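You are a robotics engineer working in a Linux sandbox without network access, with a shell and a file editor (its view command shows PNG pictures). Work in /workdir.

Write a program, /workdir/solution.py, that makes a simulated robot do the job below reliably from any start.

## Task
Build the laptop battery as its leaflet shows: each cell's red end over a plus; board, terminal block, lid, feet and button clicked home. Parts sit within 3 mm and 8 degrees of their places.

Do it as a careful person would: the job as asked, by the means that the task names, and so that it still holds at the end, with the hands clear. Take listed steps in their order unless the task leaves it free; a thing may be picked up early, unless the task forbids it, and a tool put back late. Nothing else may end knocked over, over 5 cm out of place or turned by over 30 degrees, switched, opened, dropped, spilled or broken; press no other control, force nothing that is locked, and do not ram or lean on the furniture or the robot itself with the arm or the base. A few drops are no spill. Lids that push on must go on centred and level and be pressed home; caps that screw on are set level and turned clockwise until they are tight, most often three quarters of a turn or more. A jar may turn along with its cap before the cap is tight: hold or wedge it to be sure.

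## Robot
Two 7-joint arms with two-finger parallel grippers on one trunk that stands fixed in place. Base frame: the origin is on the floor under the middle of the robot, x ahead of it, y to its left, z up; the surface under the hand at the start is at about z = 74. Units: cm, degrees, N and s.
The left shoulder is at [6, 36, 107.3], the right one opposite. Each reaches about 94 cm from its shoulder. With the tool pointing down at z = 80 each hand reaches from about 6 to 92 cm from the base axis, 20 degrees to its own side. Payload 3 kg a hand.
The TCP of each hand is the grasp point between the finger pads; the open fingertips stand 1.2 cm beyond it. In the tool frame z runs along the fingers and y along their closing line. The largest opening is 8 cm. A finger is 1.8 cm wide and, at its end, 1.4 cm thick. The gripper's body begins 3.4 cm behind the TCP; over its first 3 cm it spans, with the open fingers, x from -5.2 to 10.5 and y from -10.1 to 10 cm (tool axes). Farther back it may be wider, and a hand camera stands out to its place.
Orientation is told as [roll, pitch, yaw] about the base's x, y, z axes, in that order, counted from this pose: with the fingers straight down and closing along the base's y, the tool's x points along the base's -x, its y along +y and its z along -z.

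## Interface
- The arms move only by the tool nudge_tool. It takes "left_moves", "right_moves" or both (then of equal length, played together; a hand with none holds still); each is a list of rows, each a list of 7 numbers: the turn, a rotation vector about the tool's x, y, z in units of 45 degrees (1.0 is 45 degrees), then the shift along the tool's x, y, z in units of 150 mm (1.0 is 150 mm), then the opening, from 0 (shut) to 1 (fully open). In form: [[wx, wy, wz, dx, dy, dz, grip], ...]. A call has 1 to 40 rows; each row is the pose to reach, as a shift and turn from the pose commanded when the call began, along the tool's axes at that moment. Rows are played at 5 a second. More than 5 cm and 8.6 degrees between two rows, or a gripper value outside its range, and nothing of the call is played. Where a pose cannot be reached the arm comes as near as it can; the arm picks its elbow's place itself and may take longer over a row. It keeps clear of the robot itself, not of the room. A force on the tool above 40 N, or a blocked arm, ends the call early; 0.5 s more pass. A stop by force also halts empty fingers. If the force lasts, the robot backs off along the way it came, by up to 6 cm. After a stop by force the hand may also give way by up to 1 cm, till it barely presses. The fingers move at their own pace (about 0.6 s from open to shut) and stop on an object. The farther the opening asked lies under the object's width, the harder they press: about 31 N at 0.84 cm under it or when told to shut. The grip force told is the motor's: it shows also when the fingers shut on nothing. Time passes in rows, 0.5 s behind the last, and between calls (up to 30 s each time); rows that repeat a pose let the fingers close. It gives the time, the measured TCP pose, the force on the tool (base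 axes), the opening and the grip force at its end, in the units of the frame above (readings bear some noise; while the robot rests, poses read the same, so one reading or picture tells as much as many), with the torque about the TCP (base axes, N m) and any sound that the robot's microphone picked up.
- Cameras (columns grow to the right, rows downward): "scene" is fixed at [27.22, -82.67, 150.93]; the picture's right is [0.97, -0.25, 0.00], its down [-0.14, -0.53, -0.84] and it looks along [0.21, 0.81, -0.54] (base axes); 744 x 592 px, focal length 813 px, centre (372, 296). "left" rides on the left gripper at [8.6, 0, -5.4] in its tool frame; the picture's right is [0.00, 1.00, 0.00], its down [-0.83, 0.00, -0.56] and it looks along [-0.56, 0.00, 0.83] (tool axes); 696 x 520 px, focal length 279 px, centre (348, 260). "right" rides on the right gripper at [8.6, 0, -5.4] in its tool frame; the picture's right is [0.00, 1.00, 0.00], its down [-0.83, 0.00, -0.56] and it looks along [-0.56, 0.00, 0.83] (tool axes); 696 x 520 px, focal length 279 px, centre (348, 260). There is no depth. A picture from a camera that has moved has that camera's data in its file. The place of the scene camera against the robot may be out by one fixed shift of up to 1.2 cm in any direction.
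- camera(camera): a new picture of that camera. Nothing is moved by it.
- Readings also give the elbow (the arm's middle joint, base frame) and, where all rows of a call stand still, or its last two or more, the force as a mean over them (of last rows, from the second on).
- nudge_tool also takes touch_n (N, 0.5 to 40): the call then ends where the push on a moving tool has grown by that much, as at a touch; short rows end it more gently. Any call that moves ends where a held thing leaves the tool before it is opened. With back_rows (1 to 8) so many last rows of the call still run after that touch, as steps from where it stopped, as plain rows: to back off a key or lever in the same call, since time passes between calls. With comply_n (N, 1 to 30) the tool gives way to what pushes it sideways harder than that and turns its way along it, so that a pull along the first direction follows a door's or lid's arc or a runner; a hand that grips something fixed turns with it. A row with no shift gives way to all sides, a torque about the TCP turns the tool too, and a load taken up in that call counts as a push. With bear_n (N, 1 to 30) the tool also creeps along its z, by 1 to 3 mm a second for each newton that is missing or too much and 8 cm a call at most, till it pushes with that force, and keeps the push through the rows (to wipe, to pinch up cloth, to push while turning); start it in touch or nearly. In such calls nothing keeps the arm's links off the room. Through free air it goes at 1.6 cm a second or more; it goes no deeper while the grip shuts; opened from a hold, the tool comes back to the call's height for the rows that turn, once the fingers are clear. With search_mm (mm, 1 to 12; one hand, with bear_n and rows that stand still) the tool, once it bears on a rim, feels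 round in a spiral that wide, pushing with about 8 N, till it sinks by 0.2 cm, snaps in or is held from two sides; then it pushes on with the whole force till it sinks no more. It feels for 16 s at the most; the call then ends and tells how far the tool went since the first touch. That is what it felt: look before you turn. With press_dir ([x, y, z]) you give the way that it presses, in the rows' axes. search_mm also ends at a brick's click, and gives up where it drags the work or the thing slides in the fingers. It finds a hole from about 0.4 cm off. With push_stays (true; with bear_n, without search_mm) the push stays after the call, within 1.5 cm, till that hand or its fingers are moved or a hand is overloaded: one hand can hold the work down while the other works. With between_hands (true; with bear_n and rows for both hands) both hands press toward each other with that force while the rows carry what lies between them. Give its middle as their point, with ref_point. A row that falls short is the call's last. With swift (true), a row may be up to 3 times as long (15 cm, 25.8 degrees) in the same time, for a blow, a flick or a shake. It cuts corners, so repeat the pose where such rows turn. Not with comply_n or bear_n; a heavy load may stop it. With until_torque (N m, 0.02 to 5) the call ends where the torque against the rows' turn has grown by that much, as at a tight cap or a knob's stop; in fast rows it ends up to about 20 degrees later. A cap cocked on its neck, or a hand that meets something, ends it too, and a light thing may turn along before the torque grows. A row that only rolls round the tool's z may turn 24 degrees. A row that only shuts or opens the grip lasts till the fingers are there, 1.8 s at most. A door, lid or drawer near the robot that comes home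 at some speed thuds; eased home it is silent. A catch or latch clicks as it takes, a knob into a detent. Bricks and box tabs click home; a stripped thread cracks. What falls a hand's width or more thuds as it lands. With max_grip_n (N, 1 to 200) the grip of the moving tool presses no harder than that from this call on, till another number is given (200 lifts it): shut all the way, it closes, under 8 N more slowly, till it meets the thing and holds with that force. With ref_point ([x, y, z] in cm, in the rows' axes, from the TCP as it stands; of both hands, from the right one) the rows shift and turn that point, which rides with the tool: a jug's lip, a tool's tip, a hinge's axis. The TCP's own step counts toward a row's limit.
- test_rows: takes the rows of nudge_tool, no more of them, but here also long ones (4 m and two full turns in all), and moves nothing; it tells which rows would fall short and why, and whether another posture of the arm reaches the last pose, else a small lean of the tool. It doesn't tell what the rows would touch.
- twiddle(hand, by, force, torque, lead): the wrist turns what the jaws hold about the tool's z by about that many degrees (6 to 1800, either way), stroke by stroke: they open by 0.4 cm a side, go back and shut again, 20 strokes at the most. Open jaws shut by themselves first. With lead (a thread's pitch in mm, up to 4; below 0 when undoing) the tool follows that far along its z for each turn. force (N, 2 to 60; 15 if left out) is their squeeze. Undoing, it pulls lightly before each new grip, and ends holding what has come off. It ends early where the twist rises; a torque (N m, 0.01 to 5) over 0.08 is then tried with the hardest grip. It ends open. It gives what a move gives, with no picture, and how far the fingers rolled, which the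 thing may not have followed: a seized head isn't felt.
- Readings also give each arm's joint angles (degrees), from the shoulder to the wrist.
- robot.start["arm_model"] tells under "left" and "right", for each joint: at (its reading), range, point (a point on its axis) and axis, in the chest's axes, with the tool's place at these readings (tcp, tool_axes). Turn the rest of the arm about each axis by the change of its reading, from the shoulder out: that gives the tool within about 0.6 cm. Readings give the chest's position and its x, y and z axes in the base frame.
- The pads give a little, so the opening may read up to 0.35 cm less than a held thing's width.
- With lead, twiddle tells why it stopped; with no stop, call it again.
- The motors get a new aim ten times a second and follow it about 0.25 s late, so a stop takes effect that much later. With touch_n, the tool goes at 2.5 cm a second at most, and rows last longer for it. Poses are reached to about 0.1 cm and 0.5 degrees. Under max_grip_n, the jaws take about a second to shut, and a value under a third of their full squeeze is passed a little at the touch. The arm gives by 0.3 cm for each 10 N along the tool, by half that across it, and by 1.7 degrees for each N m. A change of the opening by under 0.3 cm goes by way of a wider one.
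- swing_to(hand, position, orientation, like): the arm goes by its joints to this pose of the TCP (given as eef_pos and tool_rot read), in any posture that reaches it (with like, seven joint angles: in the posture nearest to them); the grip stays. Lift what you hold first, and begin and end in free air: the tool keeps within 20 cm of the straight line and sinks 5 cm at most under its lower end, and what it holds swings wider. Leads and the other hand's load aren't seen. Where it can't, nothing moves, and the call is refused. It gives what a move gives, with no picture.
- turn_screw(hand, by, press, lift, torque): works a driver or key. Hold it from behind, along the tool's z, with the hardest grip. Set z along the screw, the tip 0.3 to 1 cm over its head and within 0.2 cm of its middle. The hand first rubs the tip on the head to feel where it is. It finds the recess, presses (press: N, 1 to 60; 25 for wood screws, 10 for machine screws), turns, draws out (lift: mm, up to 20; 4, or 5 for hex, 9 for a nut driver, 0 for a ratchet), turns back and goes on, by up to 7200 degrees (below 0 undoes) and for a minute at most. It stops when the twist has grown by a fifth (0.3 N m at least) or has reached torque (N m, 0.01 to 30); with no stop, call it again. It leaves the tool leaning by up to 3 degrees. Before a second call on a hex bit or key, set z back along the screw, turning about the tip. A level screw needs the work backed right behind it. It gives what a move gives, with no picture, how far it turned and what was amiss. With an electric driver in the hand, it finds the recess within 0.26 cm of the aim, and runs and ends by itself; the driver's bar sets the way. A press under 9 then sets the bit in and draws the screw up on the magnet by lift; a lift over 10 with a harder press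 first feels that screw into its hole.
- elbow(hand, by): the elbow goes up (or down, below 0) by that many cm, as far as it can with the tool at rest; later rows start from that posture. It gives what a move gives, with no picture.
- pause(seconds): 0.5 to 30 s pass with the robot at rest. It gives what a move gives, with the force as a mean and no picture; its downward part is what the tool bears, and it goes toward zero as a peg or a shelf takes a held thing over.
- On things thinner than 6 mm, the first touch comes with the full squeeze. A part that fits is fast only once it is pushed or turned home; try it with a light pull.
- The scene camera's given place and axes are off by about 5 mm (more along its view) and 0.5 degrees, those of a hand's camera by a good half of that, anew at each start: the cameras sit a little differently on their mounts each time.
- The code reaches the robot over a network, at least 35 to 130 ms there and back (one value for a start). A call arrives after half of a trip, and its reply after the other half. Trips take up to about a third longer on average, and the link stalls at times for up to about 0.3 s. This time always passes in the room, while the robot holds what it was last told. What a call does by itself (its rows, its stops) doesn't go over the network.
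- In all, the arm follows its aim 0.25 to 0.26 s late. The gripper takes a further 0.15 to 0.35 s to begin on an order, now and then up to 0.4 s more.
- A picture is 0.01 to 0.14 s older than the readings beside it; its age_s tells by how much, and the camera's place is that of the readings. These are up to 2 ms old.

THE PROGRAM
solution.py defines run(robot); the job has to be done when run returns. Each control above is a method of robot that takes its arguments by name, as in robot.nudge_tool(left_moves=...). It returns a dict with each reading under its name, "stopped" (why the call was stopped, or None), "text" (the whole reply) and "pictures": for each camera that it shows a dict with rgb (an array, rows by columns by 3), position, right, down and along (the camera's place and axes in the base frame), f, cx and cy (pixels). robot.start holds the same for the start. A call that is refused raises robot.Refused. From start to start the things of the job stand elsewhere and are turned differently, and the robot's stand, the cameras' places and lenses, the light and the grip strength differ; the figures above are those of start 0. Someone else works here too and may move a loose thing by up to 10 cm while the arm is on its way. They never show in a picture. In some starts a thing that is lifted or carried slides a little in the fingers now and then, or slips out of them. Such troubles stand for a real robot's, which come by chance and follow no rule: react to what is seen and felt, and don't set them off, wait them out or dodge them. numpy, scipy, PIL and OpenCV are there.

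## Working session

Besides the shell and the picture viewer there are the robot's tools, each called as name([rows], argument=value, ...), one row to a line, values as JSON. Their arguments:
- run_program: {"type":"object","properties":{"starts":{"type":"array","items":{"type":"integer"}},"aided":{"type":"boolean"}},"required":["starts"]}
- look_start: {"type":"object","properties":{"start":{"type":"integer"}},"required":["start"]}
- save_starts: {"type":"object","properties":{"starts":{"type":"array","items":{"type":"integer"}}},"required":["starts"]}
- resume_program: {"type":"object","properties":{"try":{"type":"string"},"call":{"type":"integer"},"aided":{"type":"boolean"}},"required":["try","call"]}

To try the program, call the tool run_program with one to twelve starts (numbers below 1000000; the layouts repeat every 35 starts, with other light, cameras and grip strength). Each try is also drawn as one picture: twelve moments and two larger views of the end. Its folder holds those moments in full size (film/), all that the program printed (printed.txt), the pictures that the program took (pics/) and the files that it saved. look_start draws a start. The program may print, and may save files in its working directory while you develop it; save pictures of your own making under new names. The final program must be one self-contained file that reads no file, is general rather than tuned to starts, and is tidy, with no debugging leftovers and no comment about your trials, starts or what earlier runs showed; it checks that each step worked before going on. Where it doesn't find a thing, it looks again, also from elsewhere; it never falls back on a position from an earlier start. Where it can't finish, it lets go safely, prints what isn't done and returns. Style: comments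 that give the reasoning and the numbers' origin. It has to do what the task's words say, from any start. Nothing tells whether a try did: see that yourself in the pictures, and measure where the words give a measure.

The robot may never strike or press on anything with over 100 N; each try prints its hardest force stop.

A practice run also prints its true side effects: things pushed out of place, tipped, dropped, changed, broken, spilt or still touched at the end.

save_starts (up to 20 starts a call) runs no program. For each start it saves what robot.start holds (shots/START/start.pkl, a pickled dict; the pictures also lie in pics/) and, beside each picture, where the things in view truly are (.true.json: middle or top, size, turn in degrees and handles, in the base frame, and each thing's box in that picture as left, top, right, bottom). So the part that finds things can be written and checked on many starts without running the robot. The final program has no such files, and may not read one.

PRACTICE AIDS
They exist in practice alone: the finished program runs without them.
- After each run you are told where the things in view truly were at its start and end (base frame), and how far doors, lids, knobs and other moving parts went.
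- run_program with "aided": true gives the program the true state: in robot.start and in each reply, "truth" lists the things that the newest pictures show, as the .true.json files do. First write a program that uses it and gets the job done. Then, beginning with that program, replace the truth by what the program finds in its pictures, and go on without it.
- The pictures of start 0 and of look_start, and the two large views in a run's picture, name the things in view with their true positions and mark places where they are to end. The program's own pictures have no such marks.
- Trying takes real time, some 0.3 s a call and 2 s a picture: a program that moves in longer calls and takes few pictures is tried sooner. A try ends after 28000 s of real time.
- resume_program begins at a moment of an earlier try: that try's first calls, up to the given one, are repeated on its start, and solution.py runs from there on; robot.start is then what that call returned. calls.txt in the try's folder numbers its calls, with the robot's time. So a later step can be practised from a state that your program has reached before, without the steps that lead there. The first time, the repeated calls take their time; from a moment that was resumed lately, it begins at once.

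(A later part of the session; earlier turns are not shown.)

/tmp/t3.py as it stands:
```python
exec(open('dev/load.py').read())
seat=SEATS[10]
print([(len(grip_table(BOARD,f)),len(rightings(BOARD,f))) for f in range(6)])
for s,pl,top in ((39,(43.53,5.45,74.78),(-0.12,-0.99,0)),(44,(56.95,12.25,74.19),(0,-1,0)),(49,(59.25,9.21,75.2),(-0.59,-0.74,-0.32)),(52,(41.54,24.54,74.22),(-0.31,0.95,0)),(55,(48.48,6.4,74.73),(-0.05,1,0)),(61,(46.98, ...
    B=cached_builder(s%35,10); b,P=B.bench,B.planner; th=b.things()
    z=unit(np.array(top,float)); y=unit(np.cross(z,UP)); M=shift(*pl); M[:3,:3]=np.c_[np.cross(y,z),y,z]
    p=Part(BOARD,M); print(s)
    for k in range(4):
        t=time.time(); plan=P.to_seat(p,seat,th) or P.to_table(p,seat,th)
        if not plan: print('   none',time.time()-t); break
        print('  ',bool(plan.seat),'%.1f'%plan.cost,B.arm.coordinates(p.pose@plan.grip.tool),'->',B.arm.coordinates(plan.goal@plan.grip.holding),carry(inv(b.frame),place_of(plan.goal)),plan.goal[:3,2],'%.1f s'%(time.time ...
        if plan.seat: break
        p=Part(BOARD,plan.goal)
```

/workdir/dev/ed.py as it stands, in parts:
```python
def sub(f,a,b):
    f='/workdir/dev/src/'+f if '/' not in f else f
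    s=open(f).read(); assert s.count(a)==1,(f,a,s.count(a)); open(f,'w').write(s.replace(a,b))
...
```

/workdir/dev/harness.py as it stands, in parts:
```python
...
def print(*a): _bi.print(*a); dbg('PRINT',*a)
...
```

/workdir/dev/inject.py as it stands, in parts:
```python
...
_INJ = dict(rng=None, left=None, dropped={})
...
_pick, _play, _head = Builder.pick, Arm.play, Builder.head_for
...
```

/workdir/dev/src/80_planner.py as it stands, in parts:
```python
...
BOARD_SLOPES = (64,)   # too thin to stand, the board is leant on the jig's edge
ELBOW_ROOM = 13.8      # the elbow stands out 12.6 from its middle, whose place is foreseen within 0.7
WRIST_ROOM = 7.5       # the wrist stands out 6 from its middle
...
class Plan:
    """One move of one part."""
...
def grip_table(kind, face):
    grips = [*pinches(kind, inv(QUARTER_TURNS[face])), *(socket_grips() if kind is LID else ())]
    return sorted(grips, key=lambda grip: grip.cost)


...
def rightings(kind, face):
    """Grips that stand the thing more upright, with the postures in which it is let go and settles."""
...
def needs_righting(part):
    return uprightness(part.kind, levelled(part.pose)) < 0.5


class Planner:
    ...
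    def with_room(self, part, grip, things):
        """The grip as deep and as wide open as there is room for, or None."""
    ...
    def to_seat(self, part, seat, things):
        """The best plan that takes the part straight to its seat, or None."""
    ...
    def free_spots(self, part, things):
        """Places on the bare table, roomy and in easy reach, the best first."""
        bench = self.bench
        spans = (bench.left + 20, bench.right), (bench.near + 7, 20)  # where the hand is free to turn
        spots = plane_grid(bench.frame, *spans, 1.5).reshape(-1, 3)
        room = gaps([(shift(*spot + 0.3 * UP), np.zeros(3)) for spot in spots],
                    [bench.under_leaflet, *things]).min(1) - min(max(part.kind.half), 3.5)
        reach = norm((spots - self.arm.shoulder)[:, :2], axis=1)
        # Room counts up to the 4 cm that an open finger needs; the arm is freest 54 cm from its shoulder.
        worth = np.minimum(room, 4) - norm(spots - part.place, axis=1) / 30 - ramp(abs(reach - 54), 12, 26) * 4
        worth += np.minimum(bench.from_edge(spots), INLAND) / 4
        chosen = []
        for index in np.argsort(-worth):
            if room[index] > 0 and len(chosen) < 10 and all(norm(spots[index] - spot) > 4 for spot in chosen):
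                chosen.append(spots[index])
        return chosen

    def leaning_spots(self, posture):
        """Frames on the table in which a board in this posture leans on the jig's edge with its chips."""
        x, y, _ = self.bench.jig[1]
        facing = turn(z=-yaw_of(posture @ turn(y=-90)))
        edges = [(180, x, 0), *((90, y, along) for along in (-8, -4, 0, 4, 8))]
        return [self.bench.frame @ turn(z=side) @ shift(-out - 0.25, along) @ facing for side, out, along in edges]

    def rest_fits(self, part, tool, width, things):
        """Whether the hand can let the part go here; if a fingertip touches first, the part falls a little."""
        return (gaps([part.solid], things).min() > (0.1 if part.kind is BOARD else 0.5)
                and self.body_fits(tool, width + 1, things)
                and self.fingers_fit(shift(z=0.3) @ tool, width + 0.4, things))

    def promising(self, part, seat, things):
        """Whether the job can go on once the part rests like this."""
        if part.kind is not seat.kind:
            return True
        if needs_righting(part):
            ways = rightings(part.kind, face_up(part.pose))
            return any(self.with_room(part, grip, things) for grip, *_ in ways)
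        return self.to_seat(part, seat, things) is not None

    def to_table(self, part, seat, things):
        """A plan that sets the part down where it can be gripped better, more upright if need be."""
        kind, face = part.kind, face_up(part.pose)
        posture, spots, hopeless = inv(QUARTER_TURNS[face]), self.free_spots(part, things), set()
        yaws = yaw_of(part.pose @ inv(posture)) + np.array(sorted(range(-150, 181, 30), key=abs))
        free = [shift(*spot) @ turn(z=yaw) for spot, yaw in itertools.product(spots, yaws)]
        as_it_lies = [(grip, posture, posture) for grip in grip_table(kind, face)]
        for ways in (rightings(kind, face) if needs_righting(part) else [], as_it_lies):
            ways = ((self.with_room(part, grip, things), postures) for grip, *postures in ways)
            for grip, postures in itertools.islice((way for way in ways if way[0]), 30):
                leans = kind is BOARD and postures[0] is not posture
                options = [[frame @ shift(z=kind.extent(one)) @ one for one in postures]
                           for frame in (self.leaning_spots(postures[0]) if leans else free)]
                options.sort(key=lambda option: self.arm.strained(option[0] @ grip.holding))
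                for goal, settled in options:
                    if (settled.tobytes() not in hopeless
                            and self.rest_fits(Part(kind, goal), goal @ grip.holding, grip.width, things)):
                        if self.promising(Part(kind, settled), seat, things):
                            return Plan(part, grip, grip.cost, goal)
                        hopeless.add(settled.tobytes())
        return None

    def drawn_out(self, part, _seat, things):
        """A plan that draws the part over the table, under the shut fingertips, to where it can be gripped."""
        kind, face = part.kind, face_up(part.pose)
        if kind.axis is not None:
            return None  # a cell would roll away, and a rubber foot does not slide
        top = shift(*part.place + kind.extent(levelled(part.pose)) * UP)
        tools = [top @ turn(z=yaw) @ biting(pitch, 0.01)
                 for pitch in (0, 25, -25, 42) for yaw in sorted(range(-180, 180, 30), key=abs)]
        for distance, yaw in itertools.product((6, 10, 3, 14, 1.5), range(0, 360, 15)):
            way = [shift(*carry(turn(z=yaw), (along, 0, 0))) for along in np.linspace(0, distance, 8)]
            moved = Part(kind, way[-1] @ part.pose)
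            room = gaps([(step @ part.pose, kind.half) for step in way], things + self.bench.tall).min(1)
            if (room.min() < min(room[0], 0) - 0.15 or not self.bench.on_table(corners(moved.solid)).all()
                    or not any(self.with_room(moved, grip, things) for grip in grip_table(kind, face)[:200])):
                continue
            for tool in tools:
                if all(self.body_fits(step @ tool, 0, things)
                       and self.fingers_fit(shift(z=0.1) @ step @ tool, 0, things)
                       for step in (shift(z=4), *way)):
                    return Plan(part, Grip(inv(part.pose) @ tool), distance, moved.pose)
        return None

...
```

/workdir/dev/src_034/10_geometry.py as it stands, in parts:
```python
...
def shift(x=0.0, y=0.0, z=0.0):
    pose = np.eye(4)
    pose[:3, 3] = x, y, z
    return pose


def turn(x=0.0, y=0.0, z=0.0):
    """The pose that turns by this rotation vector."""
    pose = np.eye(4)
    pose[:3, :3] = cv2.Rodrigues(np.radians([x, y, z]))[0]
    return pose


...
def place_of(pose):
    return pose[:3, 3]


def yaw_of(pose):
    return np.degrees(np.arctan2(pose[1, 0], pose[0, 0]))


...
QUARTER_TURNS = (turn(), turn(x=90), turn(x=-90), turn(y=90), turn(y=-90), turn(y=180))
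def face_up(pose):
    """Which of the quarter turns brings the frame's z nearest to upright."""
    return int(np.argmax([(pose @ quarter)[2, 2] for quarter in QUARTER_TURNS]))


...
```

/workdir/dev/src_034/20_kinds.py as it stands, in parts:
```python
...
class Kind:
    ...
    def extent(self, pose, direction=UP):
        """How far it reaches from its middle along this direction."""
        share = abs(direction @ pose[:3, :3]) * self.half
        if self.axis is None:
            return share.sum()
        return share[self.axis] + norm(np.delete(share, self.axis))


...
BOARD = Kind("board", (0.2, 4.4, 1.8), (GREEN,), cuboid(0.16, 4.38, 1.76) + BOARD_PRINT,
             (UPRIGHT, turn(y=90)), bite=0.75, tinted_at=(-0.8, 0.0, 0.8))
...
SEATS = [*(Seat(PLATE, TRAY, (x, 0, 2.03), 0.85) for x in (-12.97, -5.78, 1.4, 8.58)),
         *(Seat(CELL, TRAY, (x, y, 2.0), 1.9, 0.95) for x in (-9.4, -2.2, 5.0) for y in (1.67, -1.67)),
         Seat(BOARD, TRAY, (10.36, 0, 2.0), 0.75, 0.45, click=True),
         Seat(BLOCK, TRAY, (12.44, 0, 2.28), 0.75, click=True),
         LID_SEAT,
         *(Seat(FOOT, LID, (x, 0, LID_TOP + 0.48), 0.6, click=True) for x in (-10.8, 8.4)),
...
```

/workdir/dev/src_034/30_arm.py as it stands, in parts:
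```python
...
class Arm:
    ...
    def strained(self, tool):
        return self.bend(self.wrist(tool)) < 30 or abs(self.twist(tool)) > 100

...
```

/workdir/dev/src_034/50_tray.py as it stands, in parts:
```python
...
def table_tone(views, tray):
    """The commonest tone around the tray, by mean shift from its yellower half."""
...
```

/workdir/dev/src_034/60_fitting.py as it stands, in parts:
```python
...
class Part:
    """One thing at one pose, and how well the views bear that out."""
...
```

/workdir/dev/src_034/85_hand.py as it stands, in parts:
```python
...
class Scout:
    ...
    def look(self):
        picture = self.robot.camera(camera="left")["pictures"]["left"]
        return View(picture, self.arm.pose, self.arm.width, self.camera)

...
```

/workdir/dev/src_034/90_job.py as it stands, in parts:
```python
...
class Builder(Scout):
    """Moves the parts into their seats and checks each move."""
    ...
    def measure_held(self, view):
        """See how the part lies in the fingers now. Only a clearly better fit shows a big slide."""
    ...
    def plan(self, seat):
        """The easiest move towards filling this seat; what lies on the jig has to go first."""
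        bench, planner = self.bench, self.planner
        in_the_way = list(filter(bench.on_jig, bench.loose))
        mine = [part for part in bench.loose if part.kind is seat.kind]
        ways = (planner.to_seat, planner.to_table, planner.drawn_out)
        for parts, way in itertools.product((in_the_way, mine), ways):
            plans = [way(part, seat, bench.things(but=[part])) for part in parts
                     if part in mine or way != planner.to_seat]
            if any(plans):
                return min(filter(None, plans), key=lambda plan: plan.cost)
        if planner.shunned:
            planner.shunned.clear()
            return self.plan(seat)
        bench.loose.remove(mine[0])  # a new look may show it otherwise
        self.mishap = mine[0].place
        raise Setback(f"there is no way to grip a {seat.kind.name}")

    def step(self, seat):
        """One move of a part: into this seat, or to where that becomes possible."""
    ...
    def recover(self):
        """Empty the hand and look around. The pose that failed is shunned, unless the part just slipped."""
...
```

```bash
cd /workdir && export OMP_NUM_THREADS=1 && cat > /tmp/e.py <<'E'
import re
f='dev/src/80_planner.py'; t=open(f).read()
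a=t.index("    def promising("); b=t.index("    def drawn_out(")
t=t[:a]+'''    def promising(self, part, seat, things):
        """Whether the job can go on once the part rests like this."""
        if part.kind is not seat.kind:
            return True
        if needs_righting(part) and part.kind is not BOARD:
            ways = rightings(part.kind, face_up(part.pose))
            return any(self.with_room(part, grip, things) for grip, *_ in ways)
        return bool(self.to_seat(part, seat, things) or self.stood_up(part, seat, things))

    def to_table(self, part, seat, things, ways, spots):
        """The first plan that sets the part down, in one of these ways and spots, so that the job can go on."""
        kind, hopeless = part.kind, set()
        ways = ((self.with_room(part, grip, things), postures) for grip, *postures in ways)
        for grip, postures in itertools.islice((way for way in ways if way[0]), 30):
            options = [[spot @ shift(z=kind.extent(one)) @ one for one in postures] for spot in spots]
            options.sort(key=lambda option: self.arm.strained(option[0] @ grip.holding))
            for goal, settled in options:
                if (settled.tobytes() not in hopeless
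                        and self.rest_fits(Part(kind, goal), goal @ grip.holding, grip.width, things)):
                    if self.promising(Part(kind, settled), seat, things):
                        return Plan(part, grip, grip.cost, goal)
                    hopeless.add(settled.tobytes())
        return None

    def stood_up(self, part, seat, things):
        """A plan that sets a fallen part down more upright."""
        if not needs_righting(part):
            return None
        spots = self.leaning_spots(part) if part.kind is BOARD else self.free_spots(part, things)
        return self.to_table(part, seat, things, rightings(part.kind, face_up(part.pose)), spots)

    def set_aside(self, part, seat, things):
        """A plan that sets the part down as it lies, where it can be gripped better."""
        face = face_up(part.pose)
        posture = inv(QUARTER_TURNS[face])
        ways = [(grip, posture, posture) for grip in grip_table(part.kind, face)]
        return self.to_table(part, seat, things, ways, self.free_spots(part, things))

'''+t[b:]
a=t.index("    def leaning_spots("); b=t.index("    def rest_fits(")
t=t[:a]+'''    def leaning_spots(self, board):
        """Frames along the jig's edges, each turned so that the board's top points towards the jig."""
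        x, y, _ = self.bench.jig[1] + BOARD_FOOTING
        facing = turn(z=-yaw_of(inv(QUARTER_TURNS[face_up(board.pose)]) @ turn(y=-90)))
        edges = [turn(z=180) @ shift(-x), *(turn(z=90) @ shift(-y, along) for along in (-8, -4, 0, 4, 8))]
        return [self.bench.frame @ edge @ facing for edge in edges]

'''+t[b:]
open(f,'w').write(t)
exec(open('dev/ed.py').read())
sub('80_planner.py','''"""Places on the bare table, roomy and in easy reach, the best first."""''','''"""Frames on the bare table, roomy and in easy reach; first the best, and those that turn it least."""''')
sub('80_planner.py',"""                chosen.append(spots[index])
        return chosen
""","""                chosen.append(spots[index])
        yaw = yaw_of(part.pose @ QUARTER_TURNS[face_up(part.pose)])
        return [shift(*spot) @ turn(z=yaw + change)
                for spot in chosen for change in sorted(range(-150, 181, 30), key=abs)]
""")
sub('80_planner.py',"""ELBOW_ROOM = 13.8 ""","""BOARD_FOOTING = 0.25   # ... with its middle this far from that edge, so that its chips just touch
ELBOW_ROOM = 13.8 """)
sub('90_job.py',"(planner.to_seat, planner.to_table, planner.drawn_out)","(planner.to_seat, planner.stood_up, planner.set_aside, planner.drawn_out)")
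E
python /tmp/e.py; sed -i 's/P.to_table(p,seat,th)/P.stood_up(p,seat,th) or P.set_aside(p,seat,th)/' /tmp/t3.py; python /tmp/t3.py
cat > dev/boardtest.py <<'E'


# ---- practice only: drops the board again and again ----
def _bbuild(self):
    seat = SEATS[10]; rng = np.random.default_rng(int(abs(self.camera.table_tone[0]) * 1e6) % 100000); drops = [0]
    pick = Builder.pick; plan = Builder.plan; last = []
    def bplan(s, seat):
        last[:] = [plan(s, seat)]; return last[0]
    def bpick(s, part, grip):
        _INJ['left'] = None
        _pick(s, part, grip)
        if last[0].seat and drops[0] < ROUNDS:
            drops[0] += 1; s.measure_held(s.look()); print('drop', drops[0], SPY.n); _INJ['left'] = ('board', rng.random())
    Builder.pick, Builder.plan = bpick, bplan
    for _ in range(6 + 5 * ROUNDS):
        if seat in self.bench.built or self.searches > 1: break
        try:
            if self.mishap is not None: self.recover()
            else: self.step(seat)
        except (Setback, self.robot.Refused) as trouble:
            if 'left the tool)' not in str(trouble): print(f"Looking again, as {trouble}.")
            if self.mishap is None: self.mishap = place_of(self.arm.pose)
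    print('BOARD IN' if seat in self.bench.built else 'FAILED')
    SEATS[:] = []
ROUNDS = 2
Builder.build = _bbuild
E
cat dev/inject.py dev/boardtest.py > /tmp/bt.py; ./mk /tmp/bt.py
```

```text
[(1872, 0), (1872, 567), (1872, 567), (1872, 28), (1872, 28), (1872, 1092)]
39
   False 0.5 [  43.53    5.45   76.02   -0.      0.      0.   -186.91] -> [  43.57   -6.3    75.3    -0.     -0.      0.   -186.91] [21.85 -5.14  0.1 ] [-0.12 -0.99  0.  ] 0.4 s
   False 4.2 [ 43.53  -6.69  75.48   0.    51.     0.   -96.91] -> [ 42.75   7.54  75.78   0.   -13.     0.     0.03] [ 8.   -4.85  0.85] [0.44 0.   0.9 ] 0.1 s
   True 4.9 [44.43  7.54 76.65 -0.   19.    0.    0.03] -> [ 48.7    5.48  77.86   0.    -7.     0.   -89.97] [10.36  0.    2.  ] [0. 0. 1.] 0.1 s
44
   False 0.0 [  56.95   12.25   75.37   -0.     -0.      0.   -180.  ] -> [  57.17   -6.9    75.27   -0.      0.      0.   -120.  ] [27.46 -6.53  0.1 ] [ 0.87 -0.5   0.  ] 0.2 s
   False 3.4 [  57.32   -6.99   75.56    0.    -31.      0.   -210.  ] -> [ 63.7    3.47  75.65   0.    33.     0.   -90.  ] [15.85 -0.    0.85] [0.   0.44 0.9 ] 0.0 s
   True 1.3 [ 63.7    5.26  76.24  -0.   -13.     0.   -90.  ] -> [ 63.7   10.08  77.49   0.    13.     0.   -90.  ] [10.36 -0.    2.  ] [0. 0. 1.] 0.0 s
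49
   False 1.3 [  58.57    9.27   76.38  -18.68   -0.      0.   -218.57] -> [  58.35   -2.98   75.27   -0.     -0.      0.   -128.57] [23.06 -5.02  0.1 ] [ 0.78 -0.62  0.  ] 0.5 s
   False 2.6 [  58.78   -2.59   75.38   -0.    -13.      0.   -218.57] -> [ 63.72   3.51  75.46   0.    51.     0.   -89.98] [15.85  0.    0.85] [-0.    0.44  0.9 ] 0.0 s
   True 1.3 [ 63.72   5.23  76.19  -0.   -13.     0.   -89.98] -> [ 63.72  10.05  77.43   0.    13.     0.   -89.98] [10.36  0.    2.  ] [0. 0. 1.] 0.0 s
52
   False 4.8 [39.46 23.86 75.5  -0.    7.    0.   18.07] -> [44.47 11.7  75.35  0.    7.    0.   18.07] [23.18 -2.11  0.1 ] [-0.31  0.95  0.  ] 0.8 s
   False 2.6 [ 46.52  12.46  75.42   0.   -13.     0.   -71.93] -> [ 48.67  18.53  75.5   -0.    51.     0.   -90.12] [15.85  0.    0.85] [0.   0.44 0.9 ] 0.0 s
   True 1.3 [ 48.68  20.26  76.22   0.   -13.     0.   -90.12] -> [ 48.69  25.08  77.47  -0.    13.     0.   -90.12] [10.36  0.    2.  ] [0. 0. 1.] 0.0 s
55
   False 2.6 [ 48.48   6.49  76.08  -0.   -13.     0.   -87.14] -> [ 58.74  -1.46  75.49   0.    51.     0.   -89.87] [15.85 -0.    0.85] [-0.    0.44  0.9 ] 0.0 s
   True 1.3 [ 58.74   0.26  76.22  -0.   -13.     0.   -89.87] -> [ 58.73   5.08  77.46   0.    13.     0.   -89.87] [10.36  0.    2.  ] [0. 0. 1.] 0.0 s
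61
   False 2.6 [ 46.98   9.06  76.07  -0.   -13.     0.   -91.15] -> [ 58.72  -1.49  75.53   0.    51.     0.   -89.97] [15.85  0.    0.85] [-0.    0.44  0.9 ] 0.0 s
   True 1.3 [ 58.72   0.24  76.25  -0.   -13.     0.   -89.97] -> [ 58.72   5.06  77.5    0.    13.     0.   -89.97] [10.36  0.    2.  ] [0. 0. 1.] 0.0 s
41
   False 3.5 [ 62.4    5.28  77.6   -0.    42.     0.   -91.72] -> [ 57.6    7.54  75.59   0.   -22.     0.    -0.04] [ 8.   -4.85  0.85] [ 0.44 -0.    0.9 ] 0.1 s
   True 4.9 [59.42  7.54 76.64 -0.   19.    0.   -0.04] -> [ 63.7    5.47  77.86   0.    -7.     0.   -90.04] [10.36  0.    2.  ] [0. 0. 1.] 0.1 s
```

run_program(starts=[39,44,49,52,55,61], aided=true)

```text
start 39: the program ran to its end; ended at 415 s after 284 calls; force stops 0; side effects: none; picture: runs/035_start39/film.png
truly, at the start (base frame, cm): battery cell middle [38.6, 50.0, 74.9], turned 85.0 degrees; battery cell middle [28.9, 22.5, 74.9], turned -103.0 degrees; battery cell middle [28.6, 39.0, 74.9], turned 93.0 degrees; battery cell middle [69.5, 42.8, 74.9], turned 131.0 degrees; battery cell middle [51.6, 33.1, 74.9], turned 11.0 degrees; battery cell middle [61.8, 23.1, 74.9], turned 36.0 degrees; contact plate middle [40.8, -3.8, 74.9], turned -166.0 degrees; contact plate middle [31.7, 7.6, 74.9], turned -5.0 degrees; contact plate middle [38.8, 32.1, 74.9], turned -140.0 degrees; contact plate middle [28.7, 0.1, 74.9], turned 179.0 degrees; protection board middle [38.0, 8.3, 75.4], turned -91.0 degrees; terminal block middle [60.5, 30.4, 75.2], turned -111.0 degrees; battery lid middle [60.1, 2.7, 74.9], turned 95.0 degrees; battery foot middle [55.2, 24.0, 74.5], turned -106.0 degrees; battery foot middle [47.8, -13.9, 74.5], turned 173.0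 degrees; release button middle [53.5, -4.3, 74.6], turned -102.0 degrees
truly, at the end (base frame, cm): battery cell middle [38.6, 50.0, 74.9], turned 85.0 degrees; battery cell middle [28.9, 22.5, 74.9], turned -103.0 degrees; battery cell middle [28.6, 39.0, 74.9], turned 93.0 degrees; battery cell middle [69.5, 42.8, 74.9], turned 131.0 degrees; battery cell middle [51.6, 33.1, 74.9], turned 11.0 degrees; battery cell middle [61.8, 23.1, 74.9], turned 36.0 degrees; contact plate middle [31.7, 7.6, 74.9], turned -5.0 degrees; contact plate middle [38.8, 32.1, 74.9], turned -140.0 degrees; contact plate middle [28.7, 0.1, 74.9], turned 179.0 degrees; terminal block middle [60.5, 30.4, 75.2], turned -111.0 degrees; battery lid middle [60.1, 2.7, 74.9], turned 95.0 degrees; battery foot middle [55.2, 24.0, 74.5], turned -106.0 degrees; battery foot middle [47.8, -13.9, 74.5], turned 173.0 degrees; release button middle [53.5, -4.3, 74.6], turned -102.0 degrees; cell rest middle [48.2, 40.0, 74.3], turned -90.0 degrees; battery shell middle [48.7, 15.5, 75.4], turned -90.0 degrees
drop 1 52
FAILED
The battery is built.

start 44: the program ran to its end; ended at 475 s after 284 calls; force stops 1, the hardest at 40 N; side effects: none; picture: runs/035_start44/film.png
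truly, at the start (base frame, cm): battery cell middle [42.4, 25.9, 74.9], turned 66.0 degrees; battery cell middle [73.3, 34.6, 74.9], turned 161.0 degrees; battery cell middle [48.6, 42.5, 74.9], turned 154.0 degrees; battery cell middle [49.1, 54.0, 74.9], turned -13.0 degrees; battery cell middle [85.8, 45.0, 74.9], turned 148.0 degrees; battery cell middle [65.5, 44.8, 75.3], turned -160.0 degrees; contact plate middle [56.0, 8.6, 74.9], turned -31.0 degrees; contact plate middle [48.2, 35.4, 74.9], turned 148.0 degrees; contact plate middle [69.7, 47.9, 75.3], turned 89.0 degrees; contact plate middle [60.0, -4.6, 74.9], turned -125.0 degrees; protection board middle [51.2, 15.5, 75.4], turned -90.0 degrees; terminal block middle [55.1, 0.8, 75.2], turned -137.0 degrees; battery lid middle [77.9, 14.6, 74.9], turned -86.0 degrees; battery foot middle [71.1, 28.2, 74.5], turned -54.0 degrees; battery foot middle [65.3, -5.9, 74.5], turned 23.0 degrees; release button middle [46.0, 8.3, 74.6], turned -44.0 degrees
truly, at the end (base frame, cm): battery cell middle [42.4, 25.9, 74.9], turned 66.0 degrees; battery cell middle [73.3, 34.6, 74.9], turned 161.0 degrees; battery cell middle [48.6, 42.5, 74.9], turned 154.0 degrees; battery cell middle [49.1, 54.0, 74.9], turned -13.0 degrees; battery cell middle [85.8, 45.0, 74.9], turned 148.0 degrees; battery cell middle [65.5, 44.8, 75.3], turned -160.0 degrees; contact plate middle [52.6, 4.6, 74.2], turned 143.0 degrees; contact plate middle [48.2, 35.4, 74.9], turned 148.0 degrees; contact plate middle [69.7, 47.9, 75.3], turned 89.0 degrees; contact plate middle [60.0, -4.6, 74.9], turned -125.0 degrees; protection board middle [63.9, 4.5, 74.6], turned 90.0 degrees; terminal block middle [55.1, 0.8, 75.2],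 turned -137.0 degrees; battery lid middle [77.9, 14.6, 74.9], turned -86.0 degrees; battery foot middle [71.1, 28.2, 74.5], turned -54.0 degrees; battery foot middle [65.3, -5.9, 74.5], turned 23.0 degrees; release button middle [46.0, 8.3, 74.6], turned -44.0 degrees
drop 1 54
Looking again, as the board is not in the fingers.
Looking again, as the board is not in the fingers.
Looking again, as the board is not in the fingers.
Looking again, as the board is no longer where it was.
FAILED
The battery is built.

start 49: the program ran to its end; ended at 362 s after 220 calls; force stops 0; side effects: none; picture: runs/035_start49/film.png
truly, at the start (base frame, cm): battery cell middle [57.8, 37.7, 74.9], turned 166.0 degrees; battery cell middle [74.1, 50.1, 75.2], turned -105.0 degrees; battery cell middle [43.8, 43.3, 74.9], turned 46.0 degrees; battery cell middle [65.2, 39.2, 75.5], turned -112.0 degrees; battery cell middle [51.7, 50.3, 75.2], turned 127.0 degrees; battery cell middle [57.9, 53.8, 74.9], turned -108.0 degrees; contact plate middle [80.6, 43.1, 74.9], turned 85.0 degrees; contact plate middle [63.6, 0.3, 74.9], turned -43.0 degrees; contact plate middle [72.4, 5.2, 74.9], turned 18.0 degrees; contact plate middle [56.2, 2.0, 74.9], turned 17.0 degrees; protection board middle [51.5, 16.2, 75.4], turned -96.0 degrees; terminal block middle [43.3, 15.8, 75.2], turned 110.0 degrees; battery lid middle [76.9, 24.6, 74.9], turned 99.0 degrees; battery foot middle [44.2, 1.5, 74.5], turned 151.0 degrees; battery foot middle [43.9, 7.0, 74.5], turned -52.0 degrees; release button middle [43.1, 23.2, 74.6], turned -173.0 degrees
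truly, at the end (base frame, cm): battery cell middle [57.8, 37.7, 74.9], turned 166.0 degrees; battery cell middle [74.1, 50.1, 75.2], turned -105.0 degrees; battery cell middle [43.8, 43.3, 74.9], turned 46.0 degrees; battery cell middle [65.2, 39.2, 75.5], turned -112.0 degrees; battery cell middle [51.7, 50.3, 75.2], turned 127.0 degrees; battery cell middle [57.9, 53.8, 74.9], turned -108.0 degrees; contact plate middle [80.6, 43.1, 74.9], turned 85.0 degrees; contact plate middle [63.6, 0.3, 74.9], turned -43.0 degrees; contact plate middle [72.4, 5.2, 74.9], turned 18.0 degrees; contact plate middle [56.2, 2.0, 74.9], turned 17.0 degrees; protection board middle [63.7, 4.4, 74.6], turned -90.0 degrees; terminal block middle [43.3, 15.8, 75.2], turned 110.0 degrees; battery lid middle [76.9, 24.6, 74.9], turned 99.0 degrees; battery foot middle [44.2, 1.5, 74.5], turned 151.0 degrees; battery foot middle [43.9, 7.0, 74.5], turned -52.0 degrees; release button middle [43.1, 23.2, 74.6], turned -173.0 degrees
drop 1 54
Looking again, as the fingertips did not come down on the board.
Looking again, as the board is no longer where it was.
Looking again, as the fingertips did not come down on the board.
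Looking again, as the fingertips did not come down on the board.
Looking again, as the board is not in the fingers.
FAILED
The battery is built.

start 52: the program ran to its end; ended at 505 s after 320 calls; force stops 1, the hardest at 40 N; side effects: none; picture: runs/035_start52/film.png
truly, at the start (base frame, cm): battery cell middle [51.0, 71.8, 74.9], turned -169.0 degrees; battery cell middle [41.3, 53.8, 75.1], turned 132.0 degrees; battery cell middle [35.1, 60.5, 75.2], turned 6.0 degrees; battery cell middle [61.5, 70.0, 74.9], turned -53.0 degrees; battery cell middle [37.6, 67.9, 74.9], turned 11.0 degrees; battery cell middle [61.7, 57.8, 75.2], turned 35.0 degrees; contact plate middle [51.9, 54.8, 74.6], turned 90.0 degrees; contact plate middle [35.4, 17.5, 74.9], turned 160.0 degrees; contact plate middle [46.1, 13.0, 74.9], turned -57.0 degrees; contact plate middle [39.5, 12.5, 74.9], turned -151.0 degrees; protection board middle [39.0, 28.7, 75.4], turned -90.0 degrees; terminal block middle [30.1, 30.6, 75.2], turned 77.0 degrees; battery lid middle [59.5, 33.5, 74.9], turned 79.0 degrees; battery foot middle [44.0, 17.2, 74.5], turned 157.0 degrees; battery foot middle [53.3, 17.0, 74.5], turned -115.0 degrees; release button middle [31.9, 24.9, 74.6], turned 110.0 degrees
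truly, at the end (base frame, cm): battery cell middle [51.0, 71.8, 74.9], turned -169.0 degrees; battery cell middle [41.3, 53.8, 75.1], turned 132.0 degrees; battery cell middle [35.1, 60.5, 75.2], turned 6.0 degrees; battery cell middle [61.5, 70.0, 74.9], turned -53.0 degrees; battery cell middle [37.6, 67.9, 74.9], turned 11.0 degrees; battery cell middle [61.7, 57.8, 75.2], turned 35.0 degrees; contact plate middle [51.9, 54.8, 74.6], turned 90.0 degrees; contact plate middle [46.1, 13.0, 74.9], turned -57.0 degrees; contact plate middle [39.5, 12.5, 74.9], turned -151.0 degrees; protection board middle [48.1, 19.0, 74.2], turned 89.0 degrees; battery lid middle [59.5, 33.5, 74.9], turned 79.0 degrees; battery foot middle [44.0, 17.2, 74.5], turned 157.0 degrees; battery foot middle [53.3, 17.0, 74.5], turned -115.0 degrees; battery shell middle [48.7, 35.5, 75.4], turned -90.0 degrees; cell rest middle [48.2, 60.0, 74.3], turned -90.0 degrees; battery leaflet middle [78.9, 31.7, 87.3], turned -94.0 degrees
drop 1 54
Looking again, as the board is not in the fingers.
Looking again, as the board is no longer where it was.
Looking again, as the fingertips did not come down on the board.
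Looking again, as the board is no longer where it was.
Looking again, as the board is not in the fingers.
FAILED
The battery is built.

start 55: the program ran to its end; ended at 483 s after 310 calls; force stops 0; side effects: none; picture: runs/035_start55/film.png
truly, at the start (base frame, cm): battery cell middle [38.4, 26.4, 74.9], turned 94.0 degrees; battery cell middle [58.3, 49.8, 74.9], turned -116.0 degrees; battery cell middle [61.5, 39.3, 75.3], turned -93.0 degrees; battery cell middle [42.2, 48.3, 74.9], turned 76.0 degrees; battery cell middle [42.0, 38.9, 74.9], turned 26.0 degrees; battery cell middle [71.4, 37.1, 75.3], turned -18.0 degrees; contact plate middle [48.5, 27.8, 75.2], turned 30.0 degrees; contact plate middle [42.3, 30.6, 74.9], turned -8.0 degrees; contact plate middle [59.9, -5.4, 74.9], turned -70.0 degrees; contact plate middle [77.5, 26.8, 74.9], turned 173.0 degrees; protection board middle [46.4, 7.9, 75.4], turned -91.0 degrees; terminal block middle [39.0, 0.3, 75.2], turned 5.0 degrees; battery lid middle [69.2, 12.9, 74.9], turned -94.0 degrees; battery foot middle [54.4, -4.9, 74.5], turned -9.0 degrees; battery foot middle [37.8, 13.0, 74.5], turned 33.0 degrees; release button middle [50.9, -10.3, 74.6], turned -162.0 degrees
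truly, at the end (base frame, cm): battery cell middle [38.4, 26.4, 74.9], turned 94.0 degrees; battery cell middle [58.3, 49.8, 74.9], turned -116.0 degrees; battery cell middle [61.5, 39.3, 75.3], turned -93.0 degrees; battery cell middle [42.2, 48.3, 74.9], turned 76.0 degrees; battery cell middle [42.0, 38.9, 74.9], turned 26.0 degrees; battery cell middle [71.4, 37.1, 75.3], turned -18.0 degrees; contact plate middle [48.5, 27.8, 75.2], turned 30.0 degrees; contact plate middle [42.3, 30.6, 74.9], turned -8.0 degrees; contact plate middle [59.9, -5.4, 74.9], turned -70.0 degrees; contact plate middle [77.5, 26.8, 74.9], turned 173.0 degrees; protection board middle [58.7, -0.3, 74.8], turned -90.0 degrees; terminal block middle [39.0, 0.3, 75.2], turned 5.0 degrees; battery lid middle [69.2, 12.9, 74.9], turned -94.0 degrees; battery foot middle [54.4, -4.9, 74.5], turned -9.0 degrees; battery foot middle [37.8, 13.0, 74.5], turned 33.0 degrees; release button middle [50.9, -10.3, 74.6], turned -162.0 degrees
drop 1 53
Looking again, as the board is not in the fingers.
Looking again, as the board is not in the fingers.
Looking again, as the board is not in the fingers.
FAILED
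The battery is built.

start 61: the program ran to its end; ended at 561 s after 350 calls; force stops 0; side effects: none; picture: runs/035_start61/film.png
truly, at the start (base frame, cm): battery cell middle [43.3, 38.8, 75.2], turned 26.0 degrees; battery cell middle [50.6, 50.0, 74.9], turned 145.0 degrees; battery cell middle [56.6, 43.6, 75.2], turned -88.0 degrees; battery cell middle [38.1, 19.9, 74.9], turned 108.0 degrees; battery cell middle [74.1, 36.5, 74.9], turned 64.0 degrees; battery cell middle [66.8, 42.9, 75.3], turned 82.0 degrees; contact plate middle [40.3, 29.9, 74.9], turned -86.0 degrees; contact plate middle [45.4, 2.8, 74.9], turned -62.0 degrees; contact plate middle [47.6, 32.0, 74.9], turned -86.0 degrees; contact plate middle [56.9, -4.6, 74.9], turned -16.0 degrees; protection board middle [46.2, 10.5, 75.4], turned -90.0 degrees; terminal block middle [64.3, -7.9, 75.2], turned 63.0 degrees; battery lid middle [73.2, 14.1, 74.9], turned -92.0 degrees; battery foot middle [52.1, 25.5, 74.5], turned 30.0 degrees; battery foot middle [73.1, -8.8, 74.5], turned 19.0 degrees; release button middle [51.3, -2.1, 74.6], turned -3.0 degrees
truly, at the end (base frame, cm): battery cell middle [43.3, 38.8, 75.2], turned 26.0 degrees; battery cell middle [50.6, 50.0, 74.9], turned 145.0 degrees; battery cell middle [56.6, 43.6, 75.2], turned -88.0 degrees; battery cell middle [38.1, 19.9, 74.9], turned 108.0 degrees; battery cell middle [74.1, 36.5, 74.9], turned 64.0 degrees; battery cell middle [66.8, 42.9, 75.3], turned 82.0 degrees; contact plate middle [40.3, 29.9, 74.9], turned -86.0 degrees; contact plate middle [45.4, 2.8, 74.9], turned -62.0 degrees; contact plate middle [47.6, 32.0, 74.9], turned -86.0 degrees; contact plate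 middle [56.9, -4.6, 74.9], turned -16.0 degrees; protection board middle [50.6, -11.9, 74.2], turned 85.0 degrees; terminal block middle [64.3, -7.9, 75.2], turned 63.0 degrees; battery lid middle [73.2, 14.1, 74.9], turned -92.0 degrees; battery foot middle [52.1, 25.5, 74.5], turned 30.0 degrees; battery foot middle [73.1, -8.8, 74.5], turned 19.0 degrees; release button middle [51.3, -2.1, 74.6], turned -3.0 degrees
drop 1 52
Looking again, as the fingertips did not come down on the board.
Looking again, as the hand did not rise (stopped in row 4 (left hand): the held thing left the tool; the commanded pose is now the measured one).
FAILED
The battery is built.
```

```bash
cd /workdir && cat > bl <<'E'
#!/bin/sh
# bl RUN START [lines]: the board's story
sed -n '/INJECT board/,$p' runs/$1_start$2/log.txt | grep -E "^(PLAN|EXAMINED board|PRINT|INJECT|HELD|LOWERED)" | sed -e 's/  */ /g' -e 's/Looking again, as//' -e 's/-0\. /0 /g' -e 's/ 0\. / 0 /g' -e 's/EXAMINED board/EX/' -e 's/PLAN board/PL/' | cut -c1-105 | head -${3:-14}
E
chmod +x bl; for s in 39 44 52 55 61; do echo == $s; ./bl 035 $s 16; done
```

```text
== 39
INJECT board 0.02
EX [39.37 4.3 74.2 ] 0.63 [39.39 4.32 74.21] [0.41 0.91 0 ] 0.66
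PL False 2.58 [ 39.25 3.99 75.56 -0.01 -12.98 0 -114.03] 4.4
EX [ 40.8 -12.34 74.21] 0.0 [ 40.73 -12.42 74.23] [ 0.81 0.59 0 ] 0.68
PL False 3.08 [ 40.87 -12.32 75.63 0.03 -19.03 0 -144. ] 4.4
EX [48.65 -0.29 74.91] 0.0
EX [49.14 -0.2 78.23] 0.47 [49.23 0.15 76. ] [-0.03 -0.01 1. ] 0.45
EX [50.86 0.04 75.9 ] 0.49
EX [49.86 31.74 75.49] 0.29
EX [50.68 31.82 76.09] 0.35
EX [60.1 23.53 75.13] 0.22
EX [51.02 32.01 76.18] 0.26
EX [50.73 31.89 75.4 ] 0.32
PRINT FAILED
PRINT The battery is built.
== 44
INJECT board 0.8
EX [58.51 10.58 74.72] 0.59 [58.5 10.6 74.73] [-0.86 -0.47 -0.22] 0.6
PL False 10.5 [ 58.21 10.28 76.07 2.71 -9.86 0 -24.66] 1.8
PRINT  the board is not in the fingers.
EX [58.15 10.85 74.76] 0.61 [58.14 10.84 74.74] [-0.46 -0.89 0 ] 0.65
PL False 2.24 [ 57.82 11.01 76.08 0 -7. 0 -27.4 ] 1.8
PRINT  the board is not in the fingers.
EX [58.15 10.84 74.68] 0.61 [58.17 10.86 74.7 ] [-0.46 -0.89 0 ] 0.66
PL False 2.34 [ 58.02 10.94 76.12 -0.21 -2.79 0 -27.42] 1.8
PRINT  the board is not in the fingers.
EX [57.93 10.52 74.65] 0.62 [57.94 10.49 74.68] [-0.43 -0.9 0 ] 0.66
PL False 2.86 [ 56.97 10.96 75.72 -0.03 -7.86 0 -25.53] 1.8
EX [54.38 -8.53 74.21] 0.0 [54.44 -8.57 74.22] [-0.43 -0.9 0 ] 0.66
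PL False 3.5 [ 54.37 -8.71 75.68 0 42.01 0 -115.62] 4.4
EX [58.75 12.5 74.89] 0.0 [59.19 12.38 75.78] [-0.07 0 1. ] 0.51
PL True 0.25 [59.09 12.38 77.17 0.13 -3.95 0 0.17] 4.4
== 52
INJECT board 0.54
EX [41.88 25.14 74.35] 0.59 [41.87 25.14 74.38] [-0.61 -0.79 -0.08] 0.58
PL False 0.98 [ 41.72 25.12 75.66 4.78 11.2 0 -37.37] 1.8
PRINT  the board is not in the fingers.
EX [41.98 25.52 74.43] 0.61 [41.98 25.52 74.42] [-0.69 -0.72 -0.1 ] 0.61
PL False 2.28 [ 41.57 25.74 75.65 5.84 5.54 0 -43.48] 1.8
EX [52.74 9.47 74.15] 0.0 [52.71 9.47 74.2 ] [-0.69 -0.72 0 ] 0.63
PL False 3.08 [ 52.6 9.35 75.6 0.02 -19.01 0 46.09] 4.4
EX [48.83 19.65 74.83] 0.0 [48.81 19.47 74.63] [0 0.77 0.64] 0.6
PL False 3.48 [ 48.81 18.7 75.82 0.09 20.67 0 -89.88] 4.4
EX [48.73 19.68 74.83] 0.0 [48.73 19.71 74.71] [-0.01 0.61 0.79] 0.56
PL False 3 [ 48.73 19.71 76.84 0 0 0. -90. ] 0.0
PRINT  the board is no longer where it was.
EX [50.86 20.11 75.72] 0.21
EX [48.74 19.71 74.83] 0.27
EX [48.72 19.89 74.87] 0.39 [48.71 19.7 74.76] [0 0.62 0.79] 0.56
== 55
INJECT board 0.33
EX [51.13 7.9 74.46] 0.58 [51.14 7.91 74.47] [0.11 0.99 0.01] 0.63
PL False 0.0 [ 51.35 7.88 75.63 -0.29 -10.28 0 -186.16] 1.8
PRINT  the board is not in the fingers.
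EX [51.39 7.79 74.35] 0.6 [51.41 7.79 74.41] [0.01 1. 0.02] 0.59
PL False 0.0 [ 51.55 7.76 75.58 -1.1 -6.93 0 -180.37] 1.8
PRINT  the board is not in the fingers.
EX [51.32 7.25 74.39] 0.56 [51.31 7.27 74.41] [-0.02 1. 0.02] 0.64
PL False 0.0 [ 51.45 7.24 75.58 -1.16 -6.95 0 -178.74] 1.8
EX [47.71 -0.15 74.28] 0.0 [47.67 -0.18 74.2 ] [-0.02 1. 0 ] 0.69
PL False 3.08 [ 47.67 -0.02 75.6 -0.01 -18.98 0 -88.92] 4.4
EX [58.75 -0.43 74.94] 0.0 [58.77 -0.58 74.62] [0. 0.78 0.62] 0.63
PL False 3.08 [ 58.77 -1.33 75.83 -0.13 19.3 0 -90.05] 4.4
EX [58.7 -0.39 74.84] 0.0 [58.75 -0.46 74.68] [0. 0.72 0.69] 0.62
PL False 3.08 [ 58.75 -1.31 75.81 -0.14 24.9 0 -89.95] 4.4
EX [58.63 -0.31 74.84] 0.0 [58.63 -0.52 74.63] [0 0.77 0.64] 0.62
== 61
INJECT board 0.62
EX [52.4 3.88 74.17] 0.56 [52.42 3.88 74.19] [-0.98 -0.19 0 ] 0.61
PL False 3.24 [ 52.13 3.82 75.54 0 -13.02 0 10.88] 4.4
EX [58.77 -0.27 74.83] 0.0
EX [58.73 -0.38 74.65] 0.43 [58.76 -0.44 74.68] [0 0.73 0.68] 0.58
PL False 3.08 [ 58.76 -1.28 75.81 0.11 24.13 0 -89.98] 4.4
EX [58.72 -0.32 74.75] 0.0
EX [58.71 -0.41 74.63] 0.45 [58.73 -0.47 74.65] [0 0.74 0.68] 0.56
PL False 3.08 [ 58.72 -1.3 75.79 0.2 23.54 0 -90.06] 4.4
EX [58.72 -0.29 74.74] 0.0 [58.72 -0.62 74.62] [0. 0.81 0.58] 0.57
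PL False 3.08 [ 58.73 -1.3 75.86 -0.12 16.65 0 -89.95] 4.4
EX [58.75 -0.28 74.84] 0.0
EX [55.64 43.73 75.51] 0.3
EX [58.83 -0.05 74.03] 0.21 [58.76 -0.34 74.7 ] [0 0.65 0.76] 0.53
PL False 6 [ 58.76 -0.34 76.83 0 0. 0 -90. ] 0.0
PRINT  the fingertips did not come down on the board.
```

```bash
cd /workdir && sed -n '/INJECT board/,$p' runs/035_start55/log.txt | grep -m1 -A12 "^PLAN" | cut -c1-200 | sed 's/q \[.*\] e [0-9]*//'; echo; sed -n '/INJECT board/,$p' runs/035_start39/log.txt | grep -A22 "^PLAN board False 3.08" | cut -c1-260 | sed 's/q \[[^]]*\] e [0-9]*//' ; python - <<'E'
import json
for s in (39,44,55):
    last=None; print(s)
    for k,l in enumerate(open(f'runs/035_start{s}/views.jsonl')):
        m=json.loads(l)
        for t in m['truth'] or []:
            if 'board' in t['name'] and t['centre'][1]>-30 and (t['centre'],t['tilt'])!=last: last=(t['centre'],t['tilt']); print('  ',k,m['n'],t['centre'],t['yaw'],t['tilt'])
E
```

```text
PLAN board False 0.0 [  51.35    7.88   75.63   -0.29  -10.28    0.   -186.16] 1.8
  . 71 t107  [51.19, 7.78, 79.11] [-0.3, -10.1, 173.8] F [-0.1, 0.4, -0.7] w 3.17    
  . 72 pic 29
     truth protection board [51.1  7.9 74.5] uvz [ 7.64 -7.61  0.5 ] yaw -6.0 tilt 90 tool [ 0.71 -0.09  4.56] held 
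THERE board False 1 0.3 [-0.03 -0.   -0.    0.12 -0.08 -0.06] 0.7 0.4 True
  . 73 t109 {'touch_n': 8.0} [51.17, 7.78, 77.01] [-0.3, -10.1, 173.9] F [0.2, -0.3, -0.7] w 3.17    
  . 74 t110  [51.36, 7.9, 76.99] [-0.5, -10.6, 173.4] F [0.4, -0.5, 0.3] w 3.17    
  . 75 t114 {'touch_n': 4.0} [51.32, 7.77, 75.74] [-0.4, -10.3, 173.7] F [-0.3, -0.1, -0.7] w 3.17    | board [-0.  -0.1  1.3] tilt 90
  . 76 t115  [51.32, 7.74, 75.87] [-0.4, -10.3, 173.7] F [0.7, -0.3, 3.3] w 0.0    | board [ 0.3 -0.1  1.4] tilt 90
PRINT Looking again, as the board is not in the fingers.
  . 77 t117  [51.53, 7.68, 81.72] [-0.4, -10.3, 173.7] F [-0.2, -0.1, -0.2] w 0.0    
  . 78 t118  [51.22, 7.79, 82.15] [-0.4, -10.3, 173.7] F [-0.3, 0.3, 0.6] w 0.0    
  . 79 t119  [49.92, 8.37, 88.1] [0.1, 12.0, 173.8] F [-0.2, -0.2, 0.9] w 7.98    

PLAN board False 3.08 [  40.87  -12.32   75.63    0.03  -19.03    0.   -144.  ] 4.4
  . 91 t139  [40.83, -12.46, 78.86] [0.0, -19.0, -143.9] F [0.6, 0.5, 0.0] w 5.83    
  . 92 pic 34
     truth protection board [ 40.7 -12.4  74.2] uvz [27.96 -7.96  0.2 ] yaw -144.0 tilt 90 tool [ 1.45 -0.13  4.43] held 
THERE board False 1 0.3 [-0.   -0.01  0.06  0.19  0.14  0.04] 0.72 0.6 True
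  . 93 t140 {'touch_n': 8.0} [40.87, -12.36, 77.0] [0.0, -19.0, -143.9] F [-1.0, 0.6, 0.0] w 5.83    
  . 94 t141  [40.93, -12.33, 77.02] [0.3, -19.4, -144.5] F [0.6, 0.2, 0.1] w 5.83    
  . 95 t145 {'touch_n': 2.0} [40.94, -12.21, 75.49] [0.0, -19.0, -144.4] F [0.0, -0.7, 0.3] w 5.83    | board [0.1 0.  1.3] tilt 90
  . 96 t147  [40.94, -12.21, 75.49] [-0.1, -19.0, -144.1] F [-0.1, 0.5, 0.7] w 4.29    | board [0.1 0.  1.2] tilt 90
  . 97 t148  [41.0, -12.18, 78.99] [-0.1, -19.0, -144.1] F [-0.2, 0.4, -0.3] w 4.29    | board [0.  0.  1.2] tilt 90
  . 98 t151  [48.68, -1.32, 79.1] [-0.3, 45.3, -90.1] F [-0.6, 0.7, 0.5] w 4.29    | board [0.1 0.  1.2] tilt 26
  . 99 t156 {'touch_n': 2.0} [48.69, -1.32, 77.21] [-0.3, 45.3, -90.2] F [-0.1, -0.9, 0.2] w 4.29    | board [0.1 0.  1.2] tilt 26
  . 100 t160 {'touch_n': 2.0} [48.65, -1.33, 75.66] [-0.3, 45.3, -90.2] F [0.2, -0.1, 0.3] w 4.29  in row 18 (left hand): the force on the tool changed by as much as was asked; the commanded   | board [ 0.1 -0.   1.2] tilt 2
  . 101 t161  [48.65, -1.33, 75.65] [-0.3, 45.3, -90.2] F [0.2, -0.5, 0.3] w 5.12    | board [-0.  -0.   1.3] tilt 45
  . 102 t163  [48.58, -1.36, 78.98] [-0.2, 45.1, -90.1] F [-0.1, 0.1, -0.5] w 5.12    
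  . 103 t164  [48.56, -1.32, 81.02] [-0.2, 45.1, -90.2] F [0.8, 0.1, -0.5] w 5.12    
  . 104 t166  [48.67, 0.45, 84.92] [0.4, 12.0, -89.9] F [-0.4, 1.3, -0.2] w 7.99    
  . 105 pic 35
     truth protection board [48.6 -0.4 74.7] uvz [15.95 -0.07  0.7 ] yaw -90.0 tilt 45 tool [-2.96 -0.14  9.82] held 
  . 106 t167  [40.69, -7.55, 84.93] [0.0, 12.1, -89.9] F [-0.5, -0.3, 0.1] w 7.99    
  . 107 pic 36
  . 108 t169  [48.63, -13.81, 83.56] [-0.2, 24.8, -90.4] F [-0.4, -0.6, 0.2] w 7.99    
  . 109 pic 37
39
   0 4 [38.0, 8.3, 75.4] -91.0 0
   21 52 [37.9, 8.3, 78.4] -91.0 0
   22 57 [39.4, 4.3, 74.2] -112.0 90
   30 84 [40.7, -12.4, 74.2] -144.0 90
   35 105 [48.6, -0.4, 74.7] -90.0 45
44
   0 4 [51.2, 15.5, 75.4] -90.0 0
   21 54 [51.1, 15.7, 78.3] -90.0 0
   22 59 [58.5, 10.6, 74.7] -14.0 103
   30 83 [58.2, 10.9, 74.7] -27.0 90
   50 135 [58.0, 10.5, 74.6] -25.0 90
   58 162 [54.4, -8.6, 74.2] -108.0 90
   63 182 [58.6, 12.4, 74.6] 0.0 54
   76 220 [63.7, 4.5, 74.6] 90.0 46
   88 257 [63.6, 4.5, 74.6] 90.0 50
   93 277 [63.9, 4.5, 74.6] 90.0 48
55
   0 4 [46.4, 7.9, 75.4] -91.0 0
   21 53 [46.2, 8.0, 78.5] -91.0 0
   22 58 [51.1, 7.9, 74.5] -6.0 90
   30 80 [51.4, 7.8, 74.4] -1.0 90
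   38 105 [51.3, 7.2, 74.4] -1.0 90
   46 132 [47.7, -0.2, 74.2] -89.0 90
   51 153 [58.8, -0.6, 74.6] -90.0 51
   56 175 [58.8, -0.5, 74.6] -90.0 46
   61 197 [58.6, -0.5, 74.6] -90.0 49
   66 221 [58.7, -0.6, 74.6] -90.0 53
   71 242 [58.7, -0.5, 74.6] -90.0 50
   83 276 [58.8, -0.8, 74.5] -90.0 62
   91 303 [58.7, -0.3, 74.8] -90.0 35
```

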